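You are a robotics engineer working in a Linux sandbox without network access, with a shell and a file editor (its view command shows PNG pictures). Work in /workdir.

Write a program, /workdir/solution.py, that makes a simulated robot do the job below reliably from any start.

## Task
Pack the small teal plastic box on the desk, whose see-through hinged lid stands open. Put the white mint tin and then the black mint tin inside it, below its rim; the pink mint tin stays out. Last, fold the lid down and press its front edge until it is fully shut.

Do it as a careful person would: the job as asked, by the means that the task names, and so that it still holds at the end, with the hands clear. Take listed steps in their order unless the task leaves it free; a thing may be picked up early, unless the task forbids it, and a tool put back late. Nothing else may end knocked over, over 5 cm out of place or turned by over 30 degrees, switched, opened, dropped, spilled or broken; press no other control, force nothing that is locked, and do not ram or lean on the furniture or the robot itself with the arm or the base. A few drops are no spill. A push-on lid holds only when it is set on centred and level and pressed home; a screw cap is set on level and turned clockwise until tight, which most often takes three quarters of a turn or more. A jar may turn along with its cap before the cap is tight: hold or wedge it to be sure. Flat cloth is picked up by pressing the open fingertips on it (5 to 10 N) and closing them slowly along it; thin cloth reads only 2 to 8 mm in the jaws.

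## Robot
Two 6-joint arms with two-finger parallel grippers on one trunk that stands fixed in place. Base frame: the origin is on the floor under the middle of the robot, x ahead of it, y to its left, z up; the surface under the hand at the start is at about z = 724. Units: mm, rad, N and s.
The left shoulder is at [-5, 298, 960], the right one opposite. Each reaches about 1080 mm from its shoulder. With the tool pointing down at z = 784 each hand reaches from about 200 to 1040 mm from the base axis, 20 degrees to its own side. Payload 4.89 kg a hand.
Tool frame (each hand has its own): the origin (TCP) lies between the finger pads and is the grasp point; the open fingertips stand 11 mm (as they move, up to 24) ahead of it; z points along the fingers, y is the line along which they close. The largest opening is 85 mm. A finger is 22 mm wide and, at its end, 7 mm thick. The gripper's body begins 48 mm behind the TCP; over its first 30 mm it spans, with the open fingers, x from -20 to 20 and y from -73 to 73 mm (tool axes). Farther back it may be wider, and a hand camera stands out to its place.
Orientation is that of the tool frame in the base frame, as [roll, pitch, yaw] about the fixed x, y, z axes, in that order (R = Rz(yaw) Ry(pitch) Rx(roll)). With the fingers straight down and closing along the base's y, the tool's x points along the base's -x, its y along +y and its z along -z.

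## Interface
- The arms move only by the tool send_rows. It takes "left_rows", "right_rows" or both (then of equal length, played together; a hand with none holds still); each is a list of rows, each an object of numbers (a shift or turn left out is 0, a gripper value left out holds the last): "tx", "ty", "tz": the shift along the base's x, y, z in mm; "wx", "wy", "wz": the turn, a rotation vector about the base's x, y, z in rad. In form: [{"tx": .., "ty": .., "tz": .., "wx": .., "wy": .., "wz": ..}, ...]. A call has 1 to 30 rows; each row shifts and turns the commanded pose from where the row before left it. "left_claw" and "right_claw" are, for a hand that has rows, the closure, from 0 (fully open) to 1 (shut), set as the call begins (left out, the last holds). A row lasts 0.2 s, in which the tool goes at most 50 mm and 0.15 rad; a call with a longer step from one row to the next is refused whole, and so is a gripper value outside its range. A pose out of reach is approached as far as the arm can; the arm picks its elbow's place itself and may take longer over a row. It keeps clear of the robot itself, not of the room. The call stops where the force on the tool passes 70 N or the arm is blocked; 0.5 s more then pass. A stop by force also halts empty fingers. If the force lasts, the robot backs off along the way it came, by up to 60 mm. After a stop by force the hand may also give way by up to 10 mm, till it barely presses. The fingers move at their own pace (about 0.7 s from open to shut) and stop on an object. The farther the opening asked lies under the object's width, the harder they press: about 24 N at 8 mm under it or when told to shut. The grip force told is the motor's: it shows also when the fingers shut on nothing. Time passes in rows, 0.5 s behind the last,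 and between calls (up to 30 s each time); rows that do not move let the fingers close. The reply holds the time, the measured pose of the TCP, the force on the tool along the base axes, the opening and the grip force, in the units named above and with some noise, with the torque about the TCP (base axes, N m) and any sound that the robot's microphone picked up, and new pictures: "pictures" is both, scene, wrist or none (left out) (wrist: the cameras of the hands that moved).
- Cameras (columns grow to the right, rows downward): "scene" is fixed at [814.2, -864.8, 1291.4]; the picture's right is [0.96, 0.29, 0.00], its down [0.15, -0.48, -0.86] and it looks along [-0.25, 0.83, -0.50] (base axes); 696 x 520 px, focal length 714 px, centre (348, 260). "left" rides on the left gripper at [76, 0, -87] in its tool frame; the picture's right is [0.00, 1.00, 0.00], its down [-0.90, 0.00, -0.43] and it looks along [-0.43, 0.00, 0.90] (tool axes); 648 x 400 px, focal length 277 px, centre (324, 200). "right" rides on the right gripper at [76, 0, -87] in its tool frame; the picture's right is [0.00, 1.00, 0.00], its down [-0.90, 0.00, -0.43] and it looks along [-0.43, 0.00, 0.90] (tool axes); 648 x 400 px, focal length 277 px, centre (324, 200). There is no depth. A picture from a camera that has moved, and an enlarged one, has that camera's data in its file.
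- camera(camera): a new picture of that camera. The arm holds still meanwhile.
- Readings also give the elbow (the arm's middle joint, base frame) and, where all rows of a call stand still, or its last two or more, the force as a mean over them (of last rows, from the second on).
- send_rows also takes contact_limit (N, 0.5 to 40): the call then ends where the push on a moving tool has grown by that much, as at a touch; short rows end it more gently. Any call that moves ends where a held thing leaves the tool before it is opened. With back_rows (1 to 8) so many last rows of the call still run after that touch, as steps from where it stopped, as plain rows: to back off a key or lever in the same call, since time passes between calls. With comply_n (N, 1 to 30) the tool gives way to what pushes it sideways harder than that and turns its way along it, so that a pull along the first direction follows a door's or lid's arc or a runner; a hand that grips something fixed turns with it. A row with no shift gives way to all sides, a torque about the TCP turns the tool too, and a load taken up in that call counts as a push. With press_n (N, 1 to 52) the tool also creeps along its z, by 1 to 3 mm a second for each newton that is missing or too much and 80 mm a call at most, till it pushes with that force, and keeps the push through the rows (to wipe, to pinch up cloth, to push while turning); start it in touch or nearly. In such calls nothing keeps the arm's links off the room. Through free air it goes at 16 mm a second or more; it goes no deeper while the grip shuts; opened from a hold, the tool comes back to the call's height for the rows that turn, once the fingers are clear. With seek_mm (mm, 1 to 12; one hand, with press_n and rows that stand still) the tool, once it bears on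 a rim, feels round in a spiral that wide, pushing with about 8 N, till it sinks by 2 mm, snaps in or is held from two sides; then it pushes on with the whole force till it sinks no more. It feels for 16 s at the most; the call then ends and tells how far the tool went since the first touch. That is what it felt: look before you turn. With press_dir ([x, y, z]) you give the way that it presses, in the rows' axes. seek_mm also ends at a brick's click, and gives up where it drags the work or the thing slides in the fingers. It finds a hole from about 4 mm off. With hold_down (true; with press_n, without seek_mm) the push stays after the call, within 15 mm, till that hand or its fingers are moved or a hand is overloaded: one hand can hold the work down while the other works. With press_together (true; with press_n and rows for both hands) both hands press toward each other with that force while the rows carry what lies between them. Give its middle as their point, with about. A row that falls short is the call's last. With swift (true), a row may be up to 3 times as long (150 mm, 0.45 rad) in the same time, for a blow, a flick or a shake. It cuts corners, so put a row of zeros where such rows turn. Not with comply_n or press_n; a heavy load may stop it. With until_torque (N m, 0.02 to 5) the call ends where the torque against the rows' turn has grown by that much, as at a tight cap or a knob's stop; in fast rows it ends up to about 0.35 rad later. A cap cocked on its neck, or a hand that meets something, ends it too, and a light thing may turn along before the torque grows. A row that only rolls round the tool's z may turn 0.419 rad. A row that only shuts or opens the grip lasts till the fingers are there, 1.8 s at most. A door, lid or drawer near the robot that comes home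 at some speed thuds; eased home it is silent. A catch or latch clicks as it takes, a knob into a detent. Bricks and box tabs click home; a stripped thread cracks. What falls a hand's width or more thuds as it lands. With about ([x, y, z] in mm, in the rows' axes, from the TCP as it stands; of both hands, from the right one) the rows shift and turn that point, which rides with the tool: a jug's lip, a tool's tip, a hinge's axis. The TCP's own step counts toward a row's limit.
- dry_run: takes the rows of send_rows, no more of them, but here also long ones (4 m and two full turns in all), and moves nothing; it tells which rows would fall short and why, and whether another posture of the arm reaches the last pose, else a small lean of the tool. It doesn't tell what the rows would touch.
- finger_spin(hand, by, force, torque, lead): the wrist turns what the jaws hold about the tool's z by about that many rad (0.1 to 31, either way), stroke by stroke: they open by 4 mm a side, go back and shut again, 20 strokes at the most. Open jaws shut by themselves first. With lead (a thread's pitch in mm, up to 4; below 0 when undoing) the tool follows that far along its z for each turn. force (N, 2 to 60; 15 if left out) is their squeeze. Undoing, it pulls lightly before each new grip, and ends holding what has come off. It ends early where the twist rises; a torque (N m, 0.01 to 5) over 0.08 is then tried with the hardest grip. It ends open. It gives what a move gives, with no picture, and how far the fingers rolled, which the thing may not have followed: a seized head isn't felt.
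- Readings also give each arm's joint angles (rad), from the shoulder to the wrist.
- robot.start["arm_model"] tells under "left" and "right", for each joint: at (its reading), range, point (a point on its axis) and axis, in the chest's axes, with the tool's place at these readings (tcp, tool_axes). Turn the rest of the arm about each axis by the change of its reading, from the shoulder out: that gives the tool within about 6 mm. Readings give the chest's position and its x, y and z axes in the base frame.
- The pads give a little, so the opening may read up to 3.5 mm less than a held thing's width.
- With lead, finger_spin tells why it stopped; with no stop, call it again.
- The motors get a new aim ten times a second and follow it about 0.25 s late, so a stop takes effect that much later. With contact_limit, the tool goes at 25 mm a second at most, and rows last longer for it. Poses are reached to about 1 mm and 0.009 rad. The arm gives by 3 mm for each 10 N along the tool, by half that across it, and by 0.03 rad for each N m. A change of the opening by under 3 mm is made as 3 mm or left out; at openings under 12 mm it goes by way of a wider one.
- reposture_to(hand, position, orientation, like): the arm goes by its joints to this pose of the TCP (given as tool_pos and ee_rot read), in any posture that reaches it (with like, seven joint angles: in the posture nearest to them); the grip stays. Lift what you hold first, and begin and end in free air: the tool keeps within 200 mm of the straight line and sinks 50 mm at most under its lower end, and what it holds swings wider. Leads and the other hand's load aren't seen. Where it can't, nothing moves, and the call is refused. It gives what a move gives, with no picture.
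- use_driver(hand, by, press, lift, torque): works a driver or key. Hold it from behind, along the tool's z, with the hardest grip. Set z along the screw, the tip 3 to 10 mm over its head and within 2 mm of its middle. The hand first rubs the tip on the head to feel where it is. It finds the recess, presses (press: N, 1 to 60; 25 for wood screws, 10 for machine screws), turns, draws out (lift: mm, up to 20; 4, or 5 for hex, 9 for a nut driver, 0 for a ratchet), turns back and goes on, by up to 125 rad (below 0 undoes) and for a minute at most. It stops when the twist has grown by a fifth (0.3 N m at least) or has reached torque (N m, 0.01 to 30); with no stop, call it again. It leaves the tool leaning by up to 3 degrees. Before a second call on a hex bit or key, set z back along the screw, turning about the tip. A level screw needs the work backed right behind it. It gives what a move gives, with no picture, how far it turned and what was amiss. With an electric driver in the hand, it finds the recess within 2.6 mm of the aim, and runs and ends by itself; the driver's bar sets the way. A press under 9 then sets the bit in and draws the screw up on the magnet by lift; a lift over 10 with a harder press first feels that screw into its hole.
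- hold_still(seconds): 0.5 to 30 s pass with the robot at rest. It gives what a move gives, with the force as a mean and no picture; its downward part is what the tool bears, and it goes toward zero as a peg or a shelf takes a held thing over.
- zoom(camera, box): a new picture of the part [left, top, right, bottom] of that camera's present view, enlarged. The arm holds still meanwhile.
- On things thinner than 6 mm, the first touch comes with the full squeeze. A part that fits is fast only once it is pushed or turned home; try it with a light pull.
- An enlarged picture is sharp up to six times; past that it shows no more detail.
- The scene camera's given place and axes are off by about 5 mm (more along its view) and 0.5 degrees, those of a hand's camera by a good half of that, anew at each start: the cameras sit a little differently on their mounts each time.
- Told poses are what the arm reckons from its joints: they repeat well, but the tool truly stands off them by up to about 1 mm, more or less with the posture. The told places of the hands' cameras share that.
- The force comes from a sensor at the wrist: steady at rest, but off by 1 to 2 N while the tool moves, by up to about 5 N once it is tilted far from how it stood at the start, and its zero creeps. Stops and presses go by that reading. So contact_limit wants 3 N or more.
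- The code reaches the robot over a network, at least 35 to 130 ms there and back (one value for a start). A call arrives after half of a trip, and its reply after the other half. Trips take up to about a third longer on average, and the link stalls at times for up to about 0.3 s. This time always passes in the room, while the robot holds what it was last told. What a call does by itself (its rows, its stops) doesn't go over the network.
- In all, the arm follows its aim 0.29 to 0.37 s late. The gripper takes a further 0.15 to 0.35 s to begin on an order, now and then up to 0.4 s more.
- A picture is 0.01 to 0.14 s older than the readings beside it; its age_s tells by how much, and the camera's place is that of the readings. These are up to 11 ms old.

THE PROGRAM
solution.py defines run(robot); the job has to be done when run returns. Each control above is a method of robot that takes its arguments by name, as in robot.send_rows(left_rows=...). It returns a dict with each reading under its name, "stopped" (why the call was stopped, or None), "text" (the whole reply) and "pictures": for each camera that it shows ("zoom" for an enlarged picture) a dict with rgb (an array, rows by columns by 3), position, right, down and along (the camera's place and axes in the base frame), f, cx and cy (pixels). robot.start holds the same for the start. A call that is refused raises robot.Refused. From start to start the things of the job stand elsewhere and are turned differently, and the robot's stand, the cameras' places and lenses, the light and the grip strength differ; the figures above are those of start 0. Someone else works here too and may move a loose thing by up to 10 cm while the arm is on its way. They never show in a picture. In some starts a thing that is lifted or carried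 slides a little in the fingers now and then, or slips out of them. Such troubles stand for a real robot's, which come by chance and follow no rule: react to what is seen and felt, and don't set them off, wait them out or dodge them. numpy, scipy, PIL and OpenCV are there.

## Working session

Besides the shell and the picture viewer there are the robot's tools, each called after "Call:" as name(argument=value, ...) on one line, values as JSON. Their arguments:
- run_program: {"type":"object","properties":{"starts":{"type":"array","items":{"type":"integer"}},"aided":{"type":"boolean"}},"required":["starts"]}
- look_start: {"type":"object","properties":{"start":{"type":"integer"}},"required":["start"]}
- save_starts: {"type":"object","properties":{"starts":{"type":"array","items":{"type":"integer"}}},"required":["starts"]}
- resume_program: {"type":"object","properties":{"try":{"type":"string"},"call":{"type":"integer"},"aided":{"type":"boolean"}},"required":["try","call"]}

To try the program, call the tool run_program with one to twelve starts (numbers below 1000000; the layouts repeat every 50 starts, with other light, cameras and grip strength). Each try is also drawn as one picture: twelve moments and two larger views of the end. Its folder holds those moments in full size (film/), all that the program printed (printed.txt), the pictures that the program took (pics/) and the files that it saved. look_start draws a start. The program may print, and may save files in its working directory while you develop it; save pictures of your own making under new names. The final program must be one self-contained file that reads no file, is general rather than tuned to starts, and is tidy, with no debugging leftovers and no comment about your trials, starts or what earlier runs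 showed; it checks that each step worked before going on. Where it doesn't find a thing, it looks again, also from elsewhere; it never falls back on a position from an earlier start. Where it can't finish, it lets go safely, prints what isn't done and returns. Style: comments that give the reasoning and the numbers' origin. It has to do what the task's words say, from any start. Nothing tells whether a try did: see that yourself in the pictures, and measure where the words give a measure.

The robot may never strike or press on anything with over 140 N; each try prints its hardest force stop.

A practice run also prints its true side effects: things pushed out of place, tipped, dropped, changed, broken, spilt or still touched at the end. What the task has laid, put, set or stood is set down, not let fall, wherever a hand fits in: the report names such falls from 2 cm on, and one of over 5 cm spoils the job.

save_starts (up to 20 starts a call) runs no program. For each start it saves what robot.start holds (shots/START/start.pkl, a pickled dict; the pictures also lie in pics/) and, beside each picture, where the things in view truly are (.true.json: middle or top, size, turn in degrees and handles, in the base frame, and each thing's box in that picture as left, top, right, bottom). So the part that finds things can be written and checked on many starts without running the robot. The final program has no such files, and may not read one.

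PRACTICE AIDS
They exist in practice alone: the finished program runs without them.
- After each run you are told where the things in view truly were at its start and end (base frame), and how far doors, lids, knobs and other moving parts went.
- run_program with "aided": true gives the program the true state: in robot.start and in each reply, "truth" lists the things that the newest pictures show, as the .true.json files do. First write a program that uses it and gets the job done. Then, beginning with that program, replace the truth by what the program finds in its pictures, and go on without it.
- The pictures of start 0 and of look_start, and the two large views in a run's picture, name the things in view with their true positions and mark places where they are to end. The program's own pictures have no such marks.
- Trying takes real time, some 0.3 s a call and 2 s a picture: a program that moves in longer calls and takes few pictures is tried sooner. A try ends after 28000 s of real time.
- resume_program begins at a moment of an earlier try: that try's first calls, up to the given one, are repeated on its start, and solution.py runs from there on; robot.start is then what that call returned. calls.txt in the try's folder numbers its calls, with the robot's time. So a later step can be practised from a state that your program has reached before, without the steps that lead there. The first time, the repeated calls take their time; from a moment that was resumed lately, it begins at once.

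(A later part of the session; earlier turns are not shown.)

```bash
cd /workdir && wc -l src/*.py && cat src/a_head.py src/b_see.py
```

```text
   91 src/a_head.py
  218 src/b_see.py
  118 src/c_box.py
  190 src/d_hand.py
  460 src/e_job.py
 1077 total
"""Pack the white and then the black mint tin into the teal box and shut its lid.

The box is 104 x 69 mm inside and a finger is 14 mm thick, so a tin only goes in when it is held by
its two ends, lengthwise in the box, with the hand camera on the side away from the lid. The right
hand does that. A tin that it cannot reach, or cannot take that way, is first moved to a free place.

Lengths are in mm. A "pose" is (x, y, heading): for a hand, the heading points from the fingers to
the camera; for a tin, along its long side; for the box, from the hinge to the front.
"""
from contextlib import suppress
from itertools import product
from typing import NamedTuple

import cv2
import numpy as np
from scipy import ndimage
from scipy.optimize import least_squares
from scipy.sparse import coo_matrix
from scipy.sparse.csgraph import dijkstra
from scipy.spatial import ConvexHull
from scipy.spatial.transform import Rotation

UP = np.array([0.0, 0.0, 1.0])
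DESK = 724.5                    # height of the desk as the task gives it; touches allow for the rest
AREA = np.array([480.0, 940.0, -520.0, 380.0])   # x0, x1, y0, y1: the desk within the arms' reach
CELL = 2.0                      # maps of the desk cover AREA and a hand's width round it
GRID = np.moveaxis(np.mgrid[AREA[0] - 130:AREA[1] + 130:CELL, AREA[2] - 130:AREA[3] + 130:CELL], 0, -1)
CAMERAS = ("right", "left", "scene")

# The things, measured in close pictures.
TIN_LONG, TIN_WIDE, TIN_HIGH = 70.0, 50.0, 14.0
BOX_LONG, BOX_WIDE, BOX_HIGH, BOX_WALL = 110.0, 75.0, 40.0, 3.0
LID_LONG, LID_THICK = 83.0, 4.0  # hinge to front edge; it turns about the middle of its thickness
LID_OPEN = np.radians(100)      # where the open lid stands; its stop is 10 degrees farther back
RIM = DESK + BOX_HIGH
HINGE_Z = RIM + LID_THICK / 2
TALL = DESK + 180               # no cup, bottle or laptop on the desk stands higher
MARKS = np.array([[-25.0, 0, DESK + TIN_HIGH], [25.0, 0, DESK + TIN_HIGH]])   # two points on a tin's top


class Trouble(Exception):
    """A step did not work; the text says what was seen or felt."""


def wrap(angle):
    return (angle + np.pi) % (2 * np.pi) - np.pi


def toward(heading):
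    return np.array([np.cos(heading), np.sin(heading), 0.0])


def placed(pose, points):
    """Points given as (along the heading, to its left, height) at a pose, in the base frame."""
    axes = np.array([toward(pose[2]), toward(pose[2] + np.pi / 2), UP])
    return np.asarray(points, float) @ axes + [pose[0], pose[1], 0.0]


def offset(pose, other):
    """Where other places lie from a pose: along its heading, and to its left."""
    return placed((0, 0, -pose[2]), at_height(np.asarray(other)[..., :2] - pose[:2], 0))[..., :2]


def shifted(pose, ahead=0.0, turn=0.0):
    return np.array([*placed(pose, [ahead, 0, 0])[:2], pose[2] + turn])


def at_height(points, z):
    return np.concatenate([points[..., :2], np.full_like(points[..., :1], z)], axis=-1)


def within(points, area):
    return np.all((points[..., :2] > area[0::2]) & (points[..., :2] < area[1::2]), axis=-1)


def outline(half_x, half_y, z, step=3.0):
    """Points round a level rectangle whose corners are rounded by 4 mm, as the things' are."""
    arcs = [(sx * (half_x - 4) + 4 * np.cos(a), sy * (half_y - 4) + 4 * np.sin(a))
            for k, (sx, sy) in enumerate([(1, 1), (-1, 1), (-1, -1), (1, -1)])
            for a in np.linspace(k, k + 1, 3) * np.pi / 2]
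    return at_height(np.concatenate([np.linspace(p, q, int(np.hypot(*np.subtract(q, p)) / step) + 1, endpoint=False)
                                     for p, q in zip(arcs, arcs[1:] + arcs[:1])]), z)


def lid_points(opening, radii, across, face=0.0):
    """Points of the lid in the box's frame; face is their distance from its middle plane, outward."""
    opening, r, s = np.broadcast_arrays(opening, radii, across)
    cos, sin = np.cos(opening), np.sin(opening)
    return np.stack([r * cos - face * sin - BOX_WIDE / 2, s, HINGE_Z + r * sin + face * cos], axis=-1)


# ---------------------------------------------------------------- seeing

class View:
    """One camera's picture in a reply. mount is the camera's error in its own axes: shift, then turn."""

    def __init__(self, reply, camera, mount):
        self.camera, self.picture = camera, reply["pictures"][camera]
        self.rgb = np.asarray(self.picture["rgb"], np.float32)
        self.f = self.picture["f"]
        self.middle = np.array([self.picture["cx"], self.picture["cy"]]) - 0.5   # in array indices
        self.set_mount(mount)

    def set_mount(self, mount):
        told = np.array([self.picture[k] for k in ("right", "down", "along")], float).T
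        self.position = self.picture["position"] + told @ mount[:3]
        self.axes = told @ Rotation.from_rotvec(mount[3:]).as_matrix()

    def pixels(self, points):
        local = (np.asarray(points) - self.position) @ self.axes
        return self.middle + self.f * local[..., :2] / np.maximum(local[..., 2:], 1.0)

    def on_level(self, pixels, z):
        """Where the rays through these pixels meet the level z."""
        flat = (np.asarray(pixels, float) - self.middle) / self.f
        rays = np.concatenate([flat, np.ones_like(flat[..., :1])], axis=-1) @ self.axes.T
        return self.position + rays * (z - self.position[2]) / np.minimum(rays[..., 2:], -1e-3)

    def shows(self, points, border=1):
        """Whether points lie in the picture, and not in the lower corners that the own fingers fill."""
        pixels = self.pixels(points)
        right, down = np.moveaxis((pixels - self.middle) / self.f, -1, 0)
        fingers = (down > 0.13) & (abs(right) > 0.33) & (down > 0.6 * abs(right) - 0.2) & (self.camera != "scene")
        return np.all((pixels > border) & (pixels < np.array(self.rgb.shape[1::-1]) - 1 - border), axis=-1) & ~fingers

    def sample(self, image, points, shift=0.0):
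        """The image's values at a 2-D array of points, or so many pixels beside them."""
        return cv2.remap(image, (self.pixels(points) + shift).astype(np.float32), None, cv2.INTER_LINEAR,
                         borderMode=cv2.BORDER_REPLICATE)

    def blurred(self, point, mm):
        """The picture, smoothed by about so many mm at the distance of this point."""
        return cv2.GaussianBlur(self.rgb, (0, 0), max(0.5, mm * self.f / np.linalg.norm(point - self.position)))


def label_layers(along, across):
    """How much of the bear's face, of the lettering and of the pale foot band lies at these points.

    All three tins carry this print; its measures come from a straightened close picture. along runs
    toward the word MINTS. It is blurred by 1.3 mm, about as the pictures are.
    """
    grid = np.arange(-40, 40, 0.25) + 0.125
    a, c = np.meshgrid(grid, grid, indexing="ij")
    face = (((a + 5.5) / 10.0) ** 2 + (c / 12.5) ** 2 < 1) | (np.hypot(a - 2.9, abs(c) - 8.2) < 3.6)
    ink = (0.75 * ((abs(a - 17.8) < 5.7) & (abs(c) < 15.3)) + 0.3 * ((abs(a - 29.3) < 2.8) & (abs(c) < 10))
           + 0.15 * ((abs(a + 22.8) < 2.2) & (abs(c) < 18)))
    at = (np.array([along, across]) - grid[0]) * 4
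    return np.stack([ndimage.map_coordinates(ndimage.gaussian_filter(layer.astype(float), 5.2), at, order=1)
                     for layer in (face, ink, a < -28.8)], axis=-1)


# Fitting points on a tin's flat top, 1 mm apart, and what explains their colours: the tin's own
# colour, the print's layers and a slope of the light.
TOP = at_height(np.stack(np.meshgrid(np.arange(-31.0, 32), np.arange(-20.0, 21), indexing="ij"), axis=-1), 0.0)
LAYERS = np.column_stack([np.ones(TOP[..., 0].size), label_layers(TOP[..., 0], TOP[..., 1]).reshape(-1, 3),
                          TOP[..., :2].reshape(-1, 2) / 30])
UNMIX = np.linalg.pinv(LAYERS)
PLAIN = np.linalg.qr(LAYERS[:, [0, 4, 5]])[0]   # what a surface without print explains
FACE = 4.5                      # the middle of the face, with its ears, lies this far behind the tin's
HEADINGS = np.radians(np.arange(0, 360, 15))


def fit_label(views, top_at, guesses, steps):
    """Fit the print to pictures; top_at(values) gives the TOP points in the base frame.

    Starts from the best of the guesses; steps are the values' changes that move the top by about 1 mm.
    Returns the values, the share of each picture's pattern that the print explains, and the tin's
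    colour (None if this is no tin).
    """
    images = [view.blurred(top_at(guesses[0]).mean(axis=(0, 1)), 1.1) for view in views]

    def colours(values):
        top = top_at(values)
        return np.array([view.sample(image, top).reshape(-1, 3) for view, image in zip(views, images)])

    def misfit(values):
        seen = colours(values)
        pattern = np.linalg.norm(seen - PLAIN @ (PLAIN.T @ seen), axis=(1, 2), keepdims=True)
        return np.ravel((seen - LAYERS @ (UNMIX @ seen)) / (pattern + 1e-3))

    values = np.array(min(guesses, key=lambda g: np.sum(misfit(g) ** 2)), float)
    for _ in range(15):   # Gauss-Newton, with slopes over a whole step: the picture is grainy
        slopes = np.array([misfit(values + d) - misfit(values - d) for d in np.diag(steps) / 2]).T
        change = np.clip(np.linalg.lstsq(slopes, -misfit(values), rcond=None)[0], -2, 2)
        values += change * steps
        if abs(change).max() < 0.03:
            break
    shares = 1 - np.sum(misfit(values).reshape(len(views), -1) ** 2, axis=1)
    body, face, ink = (UNMIX @ colours(values)[np.argmax(shares)])[:3]
    return values, shares, tin_colour(body, body + face, body + ink)


def tin_colour(body, face, ink):
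    """Name a tin by its print's colours. Only ratios are used, since exposure and cast vary."""
    def excess(colour, a, b):
        return (colour[a] - colour[b]) / max(colour[a] + colour[b], 1.0)

    if excess(face, 0, 2) < 0.1 or face[1] < face[2] or excess(face, 0, 2) < excess(ink, 0, 2) + 0.04:
        return None               # the face is orange, the lettering is not
    if ink.sum() > 1.6 * body.sum():
        return "black" if face.sum() > 1.4 * body.sum() else None
    if ink.sum() > 0.8 * body.sum() or face.sum() < 0.6 * body.sum():
        return None
    if excess(body, 0, 1) > excess(body, 1, 2) + 0.1:
        return "pink"
    return "white" if excess(face, 0, 2) > excess(body, 0, 2) + 0.06 else None


def find_faces(view, z):
    """Places on the level z that look like the bear's face, the likeliest first.

    It is a spot 22 mm across that is yellower than any of the tins round it.
    """
    level = at_height(GRID, z)
    flat = view.sample(view.blurred(view.on_level(view.middle, z), 1.2), level)
    yellow = flat[..., 1] - flat[..., 2]
    radius = np.hypot(*np.mgrid[-20:21:CELL, -20:21:CELL])
    disc = (radius <= 19).astype(np.float32)
    spot = np.clip((12.5 - radius) / 3, 0, 1)
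    spot = (spot - np.average(spot, weights=disc)) * disc
    spread = cv2.filter2D(yellow ** 2, -1, disc) - cv2.filter2D(yellow, -1, disc) ** 2 / disc.sum()
    # The added 9 a pixel stands for the grain: it keeps the bare desk from scoring.
    score = cv2.filter2D(yellow, -1, spot / np.linalg.norm(spot)) / np.sqrt(abs(spread) + 9 * disc.sum())
    peaks = np.argwhere((score == ndimage.maximum_filter(score, 9)) & (score > 0.5)
                        & view.shows(level, 8) & within(level, AREA))
    return [level[i, j] for i, j in sorted(peaks, key=lambda p: -score[tuple(p)])[:8]]


def find_tins(view, least=0.62):
    """The tins that lie flat on the desk: colour -> (share explained, pose).

    The print explains 0.75 and more on a tin, somewhat less from very close, and under 0.6 on other things.
    """
    top, found = TOP + (DESK + TIN_HIGH) * UP, {}
    for x, y, _ in find_faces(view, DESK + TIN_HIGH):
        guesses = [shifted((x, y, heading), FACE) for heading in HEADINGS]
        pose, (share,), colour = fit_label([view], lambda p: placed(p, top), guesses, np.array([1, 1, 0.04]))
        if colour and share > found.get(colour, (least,))[0] and view.shows(placed(pose, top)).all():
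            found[colour] = (share, pose)
    return found


def find_in_space(views, colour):
    """A tin however it lies: the middle of its top and its axes, or None.

    One picture finds the print; the others then settle how far away it is and which way it tilts.
    """
    def top_at(values):   # the place of the face, then heading, pitch and roll
        return (TOP + [FACE, 0, 0]) @ Rotation.from_euler("ZYX", values[3:]).as_matrix().T + values[:3]

    steps = np.array([1, 1, 1.5, 0.04, 0.06, 0.08])
    tilts = [(0, 0)] + [np.radians(angle) * axis for angle in (-70, -50, -25, 25, 50, 70) for axis in np.eye(2)]
    fits = []
    for view in views:
        for face in find_faces(view, DESK + 25)[:4]:
            guesses = [(*face, heading, *tilt) for heading in HEADINGS for tilt in tilts]
            values, (share,), seen = fit_label([view], top_at, guesses, steps)
            if seen == colour and share > 0.5:
                guesses = [(*view.on_level(view.pixels(values[:3]), DESK + height), values[3], *tilt)
                           for height in range(14, 57, 6) for tilt in (values[4:], *tilts)]
                fits.append(fit_label(views, top_at, guesses, steps))
    if not fits:
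        return None
    values, shares, _ = max(fits, key=lambda fit: np.sum(fit[1] ** 2))
    clear = [view for view, share in zip(views, shares) if share > 0.75 * shares.max()]   # no wall or lid in the way
    values, shares, seen = fit_label(clear, top_at, [values], steps)
    find_in_space.info = shares.round(2).tolist()
    if seen != colour or shares.max() < 0.55:
        return None
    return top_at(values).mean(axis=(0, 1)), Rotation.from_euler("ZYX", values[3:]).as_matrix().T


def marked_pose(view, pixels):
    """The pose of a tin on the desk whose MARKS a picture shows at these pixels."""
    foot, head = view.on_level(pixels, DESK + TIN_HIGH)
    return np.array([*(foot + head)[:2] / 2, np.arctan2(*(head - foot)[1::-1])])


def calibrate(sightings):
    """The cameras' mount errors, from tins seen on the desk: (view, colour, pixels of MARKS) each.

    The told cameras are off by about 3 mm and 0.3 degrees, the scene camera by twice that, which is
    more than the fingers have to spare in the box. The true mounts are those with which all pictures
    put a tin in the same place. A tin may be moved meanwhile, so places are told apart.
    """
    places, marks = [], []
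    for view, colour, pixels in sorted(sightings, key=lambda sighting: sighting[0].camera == "scene"):
        pose = marked_pose(view, pixels)
        apart = 60 if view.camera == "scene" else 20   # it looks from afar and at a slant
        same = [k for k, (c, p) in enumerate(places)
                if c == colour and np.hypot(*(p - pose)[:2]) < apart and abs(wrap(p[2] - pose[2])) < apart / 300]
        if not same:
            places.append((colour, pose))
        marks.append((view, same[0] if same else len(places) - 1, pixels))

    def misfit(values):
        mounts, poses = values[:18].reshape(3, 6), values[18:].reshape(-1, 3)
        errors = [(mounts / np.outer([1, 1, 2], [3, 3, 3, 0.006, 0.006, 0.006])).ravel()]
        for view, k, pixels in marks:
            view.set_mount(mounts[CAMERAS.index(view.camera)])
            errors.append((view.pixels(placed(poses[k], MARKS)) - pixels).ravel() / 0.4)   # good to 0.4 pixels
        return np.concatenate(errors)

    values = np.concatenate([np.zeros(18), *(pose for _, pose in places)])
    for loss in ("soft_l1", "cauchy"):
        values = least_squares(misfit, values, loss=loss, f_scale=1.5, x_scale="jac", max_nfev=25).x
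    return dict(zip(CAMERAS, values[:18].reshape(3, 6)))
```

```bash
cd /workdir && cat src/c_box.py src/d_hand.py
```

```text
SHELL = np.concatenate([outline(BOX_WIDE / 2, BOX_LONG / 2, z, step=200) for z in (DESK, RIM)])


def tealness(view):
    """The green that is over and above a mix of grey and the desk's colour, as a share of the brightness.

    It is 0.3 to 0.5 on the box and about 0 on the desk, on the blue bottle and through the lid.
    Taking off the median removes the camera's cast.
    """
    red, green, blue = cv2.split(cv2.GaussianBlur(view.rgb, (0, 0), 1.0))
    excess = (green - 0.43 * red - 0.57 * blue) / ((red + green + blue) / 3 + 10)
    return excess - np.median(excess)


def teal_outline(view):
    """Pixels round the largest teal patch on the desk. The shaded foot of a wall is only faintly teal."""
    teal = tealness(view)
    teal = ndimage.binary_propagation(ndimage.binary_opening(teal > 0.2, iterations=3), mask=ndimage.binary_opening(teal > 0.085))
    contours = cv2.findContours(teal.astype(np.uint8), cv2.RETR_EXTERNAL, cv2.CHAIN_APPROX_NONE)[0]
    patches = [c[:, 0] for c in contours
               if cv2.contourArea(c) > 300 and within(view.on_level(c[:, 0].mean(axis=0), RIM), AREA)]
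    return max(patches, key=cv2.contourArea, default=np.zeros((0, 2))).astype(float)


def outside_box(view, pixels, pose):
    """How far each outline pixel lies outside the box's silhouette; the blur draws it in by a pixel."""
    sides = ConvexHull(view.pixels(placed(pose, SHELL))).equations
    return (pixels @ sides[:, :2].T + sides[:, 2]).max(axis=1) + 1


def fit_box(views, guess=None):
    """The box's pose (without a guess, the heading may be half a turn off), or None if it isn't seen."""
    seen = [(view, pixels[::3]) for view in views if len(pixels := teal_outline(view))]
    if not seen:
        return None

    def gaps(pose):
        return np.concatenate([outside_box(view, pixels, pose) for view, pixels in seen])

    def fit(start, slack):
        def misfit(pose):
            # Teal can't lie outside the silhouette, but the lid, the label or the hand may hide some of it.
            gap = gaps(pose)
            return gap / (1 + (gap / np.where(gap > 0, 8 * slack, slack)) ** 2) ** 0.45
        return least_squares(misfit, start, x_scale=[1, 1, 0.02], max_nfev=25)

    middle = np.median([view.on_level(pixels.mean(axis=0), RIM - BOX_HIGH / 2) for view, pixels in seen], axis=0)
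    starts = [(*middle[:2], turn) for turn in np.radians([0, 45, 90, 135])] + ([] if guess is None else [guess])
    pose = fit(min((fit(start, 4.0) for start in starts), key=lambda f: f.cost).x, 1.5).x
    if guess is not None:
        pose[2] = guess[2] + wrap(2 * (pose[2] - guess[2])) / 2
    gap = gaps(pose)
    gap = gap[gap < 40]   # the rest is on other teal things in the room
    fit_box.info = (np.mean(abs(gap) < 2).round(2), np.sum(abs(gap) < 2), np.mean(gap > 4).round(2))
    return pose if np.sum(abs(gap) < 2) > max(30, 0.2 * len(gap)) and np.mean(gap > 4) < 0.1 else None


def lid_evidence(views, pose):
    """How much the pictures speak for a lid at the back of this pose: through it, the inside looks grey."""
    lid = placed(pose, lid_points(LID_OPEN, np.arange(12, LID_LONG - 5, 3)[:, None], np.arange(-48, 49, 3)))
    votes = 0.0
    for view in views:
        behind = offset(pose, view.on_level(view.pixels(lid), RIM))
        inside = np.all(abs(behind) < [BOX_WIDE / 2 - 6, BOX_LONG / 2 - 6], axis=-1) & view.shows(lid)
        votes += np.sum(0.15 - np.clip(view.sample(tealness(view), lid)[inside], 0, 0.3))
    return votes


def find_clutter(views, room):
    """The GRID cells over which the cup, the bottle or the laptop stands.

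    A point in the air, at the height of the hand's wide parts, is free as soon as one picture shows
    the desk's warm colour along the ray through it. Otherwise it is taken if no picture shows it,
    or if most show something dark or blue there; the mouse mat is pale grey.
    """
    levels = [at_height(GRID, DESK + height) for height in (100, 130)]
    bare = at_height(GRID[room > 10][None, ::9], DESK)
    seen, free, solid = np.zeros((3, len(levels), *GRID.shape[:2]), int)
    for view in views:
        if view.shows(bare).sum() < 50:
            continue
        rgb = cv2.GaussianBlur(view.rgb, (0, 0), 1.5) + 1
        rgb /= np.median(view.sample(rgb, bare)[view.shows(bare)], axis=0)   # as a share of the desk's colour
        bright, warm = rgb.mean(axis=-1), rgb[..., 0] / rgb[..., 2]
        desk = ndimage.binary_opening((bright > 0.6) & (warm > 0.93), iterations=2)
        for k, level in enumerate(levels):
            shown = view.shows(level)
            seen[k] += shown
            free[k] += shown & (view.sample(desk.astype(np.float32), level) > 0.9)
            solid[k] += shown & (view.sample(((bright < 0.6) | (warm < 0.7)).astype(np.float32), level) > 0.1)
    tall = ((free == 0) & (solid >= seen / 2)).any(axis=0) & (GRID[..., 0] > front_edge(room))
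    # Patches under 44 across are the box's lid or chance; pale trims leave notches in the true ones.
    tall = ndimage.binary_propagation(CELL * ndimage.distance_transform_edt(tall) > 22,
                                      mask=ndimage.binary_opening(tall, iterations=4))
    return ndimage.binary_closing(tall, iterations=12) | tall


def front_edge(room):
    """The x of the desk's front edge; the room ends 14 short of it."""
    return GRID[room > 0][:, 0].min(initial=AREA[1]) - 14


def find_room(views, places):
    """For each GRID cell, how far the bare desk extends round it; 0 where it isn't bare desk.

    The desk is the smooth patch that lies among the things' places. Its edge, and the edges of what
    lies on it, change the brightness by 15 % and more within 4 mm; its grain by 5 %.
    """
    level = at_height(GRID, DESK)
    steps = [cv2.morphologyEx(np.log(view.sample(view.blurred(view.on_level(view.middle, DESK), 1.0), level).sum(axis=-1) + 10),
                              cv2.MORPH_GRADIENT, np.ones((3, 3))) for view in views]
    step = np.ma.median(np.ma.array(steps, mask=[~view.shows(level, 4) for view in views]), axis=0).filled(1)
    room = CELL * ndimage.distance_transform_edt(step < 0.14)
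    patches = ndimage.label(room > 12)[0]
    among = patches[within(GRID, np.column_stack([places.min(axis=0), places.max(axis=0)])[:2].ravel())]
    return room * (patches == 1 + np.argmax(np.bincount(among, minlength=2)[1:]))


# ---------------------------------------------------------------- moving

TRAVEL_Z = TALL + 45            # the fingertips, up to 24 below the TCP, pass over everything
LEAN = np.radians(6)            # toward the camera: in the box this keeps the hand's back off the lid
WRIST_RANGE = 3.04              # each way, 6 degrees short of a half turn
GRIP_Z = DESK + 19              # the TCP at a grip on a tin's ends: the tips reach 16.4 below it


def attitude(heading, lean):
    return Rotation.from_euler("ZYX", [heading, lean, np.pi])


def apart(poses, others):
    """How far a hand moves between poses; its parts lie about 80 from its axis."""
    return np.linalg.norm((poses - others) * [1, 1, 80], axis=-1)


class Hand:
    """One arm, with its fingers down. A "state" is the TCP's (x, y, heading, z, lean)."""

    def __init__(self, robot, side):
        self.robot, self.side, self.reply = robot, side, robot.start
        self.shoulder = np.add(robot.start["chest position"], robot.start["arm_model"][side]["point"][0])[:2]
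        self.aim = self.state()
        self.other, self.parked = None, False
        self.hang = 0.0         # how far below the TCP the bottom of the tin lay when it was gripped

    def rest_heading(self, poses):
        """The heading at which the wrist is in the middle of its range; it sits 130 beside the arm's plane."""
        x, y = np.moveaxis(poses[..., :2] - self.shoulder, -1, 0)
        return np.pi + np.arctan2(y, x) + np.sign(self.shoulder[1]) * np.arcsin(130 / np.maximum(np.hypot(x, y), 131))

    def unwound(self, pose):
        """The pose with its heading as the wrist gets there, or as near as it gets."""
        rest = self.rest_heading(pose)
        return np.array([*pose[:2], rest + np.clip(wrap(pose[2] - rest), -WRIST_RANGE, WRIST_RANGE)])

    def reaches(self, poses, lean=0.0, spare=10):
        """With the fingers down the arm ends 890 from its first axis; the wrist is 245 behind the TCP."""
        wrist = poses[..., :2] + 245 * np.sin(lean) * np.stack([np.cos(poses[..., 2]), np.sin(poses[..., 2])], axis=-1)
        return np.linalg.norm(wrist - self.shoulder, axis=-1) < 890 - spare

    def turns_to(self, poses):
        """Whether these unwound headings lie within the wrist's range."""
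        return abs(poses[..., 2] - self.rest_heading(poses)) < WRIST_RANGE + 0.005

    def measured_turn(self):
        return Rotation.from_euler("xyz", self.reply[self.side + "_ee_rot"])

    def state(self):
        x, y, z = self.reply[self.side + "_tool_pos"]
        heading, lean, _ = self.measured_turn().as_euler("ZYX")
        rest = self.rest_heading(np.array([x, y]))
        return np.array([x, y, rest + wrap(heading - rest), z, lean])

    def width(self):
        return self.reply[self.side + "_gripper_width"]

    def holds(self, width):
        """Whether a thing of this width is between the fingers; empty, they go to the 12 less that is asked."""
        return self.reply[self.side + "_grasp_force"] > 5 and self.width() > width - 8

    def send(self, rows, opening=None, **options):
        if opening is not None:
            options[self.side + "_claw"] = float(np.clip(1 - opening / 85, 0, 1))
        self.reply = self.robot.send_rows(**{self.side + "_rows": rows}, **options)
        return self.reply["stopped"]

    def set_opening(self, opening):
        self.send([{}] * 3, opening)

    def move(self, states, step=40.0, **options):
        """Go through the states by at most step a row. Returns why the hand stopped early, or None."""
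        # The hand settles up to 1 mm off its aim. Counting from halfway between aim and reading
        # neither piles that up nor overshoots by it.
        path = [(self.aim + self.state()) / 2]
        for goal in np.atleast_2d(states):
            way = goal - path[-1]
            count = max(np.linalg.norm(way[[0, 1, 3]]) / step, np.hypot(way[2], way[4]) / 0.13)
            path += list(np.linspace(path[-1], goal, int(count) + 2)[1:])
        turns = [attitude(state[2], state[4]) for state in path]
        turns[0] = Rotation.concatenate([turns[0], self.measured_turn()]).mean()
        rows = [dict(zip(("tx", "ty", "tz", "wx", "wy", "wz"), map(float, [*(b - a)[[0, 1, 3]], *(q * p.inv()).as_rotvec()])))
                for a, b, p, q in zip(path, path[1:], turns, turns[1:])]
        for first in range(0, len(rows), 30):
            stopped = self.send(rows[first:first + 30], **options)
            self.aim = path[min(first + 30, len(rows))]
            if stopped or np.linalg.norm((self.aim - self.state()) * [1, 1, 100, 1, 100]) > 6:
                self.aim = self.state()
                return stopped or f"the {self.side} hand fell short of its aim"
        return None

    def go(self, states, step=40.0, **options):
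        """A move through free air."""
        if stopped := self.move(states, step, **options):
            raise Trouble(stopped)

    def above(self, z):
        return np.array([*self.aim[:3], z, self.aim[4]])

    def rise(self, z=TRAVEL_Z):
        if self.aim[3] < z - 1 and self.move(self.above(z)):
            self.go(self.above(z) + [*(self.shoulder - self.aim[:2]) / 20, 0, 0, 0])   # stretched out, it has to draw in

    def travel(self, pose, z=TRAVEL_Z, lean=0.0, **options):
        """Take the empty hand to a pose: straight up, across over everything, straight down."""
        self.other.park()
        self.parked = False
        pose, level = self.unwound(pose), max(z, TRAVEL_Z)
        self.rise()
        self.go([(*pose, level, lean)] + [(*pose, z, lean)] * int(z < level), **options)

    def touch(self, z):
        """Sink toward z until the hand meets something with 4 N; returns the height where it ends."""
        self.move(self.above(z), 4.0, contact_limit=4.0)
        return self.state()[3]

    def park(self):
        """Beside the trunk, where the other arm has the whole desk."""
        if not self.parked:
            self.rise()
            self.go((*self.unwound(np.array([self.shoulder[0] + 360, 1.07 * self.shoulder[1], np.pi])), TRAVEL_Z + 100, 0.0))
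            self.parked = True


def hand_points(opening, lean):
    """Points round the undersides of a hand's parts: (toward the camera, to the left, above the TCP).

    The parts are the fingers, their links, the block at the back, the camera and the round body,
    as (back, front, half width, bottom, top) from the scene picture.
    """
    parts = [(-11, 11, opening / 2 + 14, -17, 30), (-20, 20, 73, 30, 95), (-55, 0, 16, 82, 117),
             (0, 98, 14, 81, 135), (-36, 36, 36, 95, 160)]
    points = []
    for back, front, half, bottom, top in parts:
        # A leaning part also hangs over what lies under its upper front edge.
        under = outline((front - back) / 2, half, bottom, step=6) + [(front + back) / 2, 0, 0]
        face = np.stack(np.meshgrid(front, np.linspace(-half, half, 5), np.linspace(bottom, top, 3)[1:]), axis=-1)
        points.append(Rotation.from_euler("y", lean).apply(np.concatenate([under, face.reshape(-1, 3)])))
    return np.concatenate(points)


def cells(x, y):
    return tuple(np.clip(np.rint((v - GRID[0, 0, k]) / CELL).astype(int), 0, GRID.shape[k] - 1) for k, v in enumerate((x, y)))


def lowest(poses, points, tops):
    """For each pose, the lowest height of the TCP at which the hand's points stay over a map of tops."""
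    x, y, heading = np.moveaxis(np.asarray(poses), -1, 0)[..., None]
    cos, sin = np.cos(heading), np.sin(heading)
    under = tops[cells(x + cos * points[:, 0] - sin * points[:, 1], y + sin * points[:, 0] + cos * points[:, 1])]
    return (under - points[:, 2]).max(axis=-1)


def cheapest_route(start, goal, toll):
    """Poses from start to goal; toll(poses) is what a mm of the way costs there.

    The lattice lies along the goal's own axes, so that the narrow ways in past the lid are on it.
    """
    ahead, left = (15 * np.arange(min(v, 0) // 15 - 10, max(v, 0) // 15 + 11) for v in offset(goal, start))
    headings = goal[2] + 0.25 * np.arange(min(start[2] - goal[2], 0) // 0.25 - 6, max(start[2] - goal[2], 0) // 0.25 + 7)
    lattice = np.stack(np.meshgrid(ahead, left, headings, indexing="ij"), axis=-1)
    lattice[..., :2] = placed(goal, lattice)[..., :2]
    tolls, poses = np.ravel([toll(layer) for layer in lattice]), lattice.reshape(-1, 3)
    shape = lattice.shape[:3]
    near = np.argwhere(np.ones(shape))[:, None] + np.argwhere(np.ones((3, 3, 3))) - 1
    inside = np.all((near >= 0) & (near < shape), axis=-1)
    one, other = np.nonzero(inside)[0], np.ravel_multi_index(near[inside].T, shape)
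    graph = coo_matrix(((apart(poses[one], poses[other]) + 0.01) * (tolls[one] + tolls[other]), (one, other)))
    nodes = [np.argmin(apart(poses, start))]
    before = dijkstra(graph, indices=np.argmin(apart(poses, goal)), return_predecessors=True)[1]
    while before[nodes[-1]] >= 0:
        nodes.append(before[nodes[-1]])
    return np.vstack([start, poses[nodes[1:-1]], goal])


def with_heights(route, need):
    """States (x, y, heading, z) along a route, for a hand that has to stay over need(poses).

    It is high enough from a row before a thing to a row behind it, with ramps of 45 degrees.
    """
    run = np.append(0, np.cumsum(apart(route[1:], route[:-1]) + 1e-6))
    marks = np.linspace(0, run[-1], 5 * int(run[-1] / 22 + 1) + 1)   # a state at every fifth mark
    poses = np.column_stack([np.interp(marks, run, column) for column in route.T])
    needs = need(poses)
    needs[:5] = needs[5]   # where it starts the hand is free, even if the tin lies under the lid's overhang
    heights = (needs - np.maximum(abs(marks[:, None] - marks) - 22, 0)).max(axis=1)
    return np.vstack([np.column_stack([poses, heights])[::5], [*poses[-1], needs[-1]]])
```

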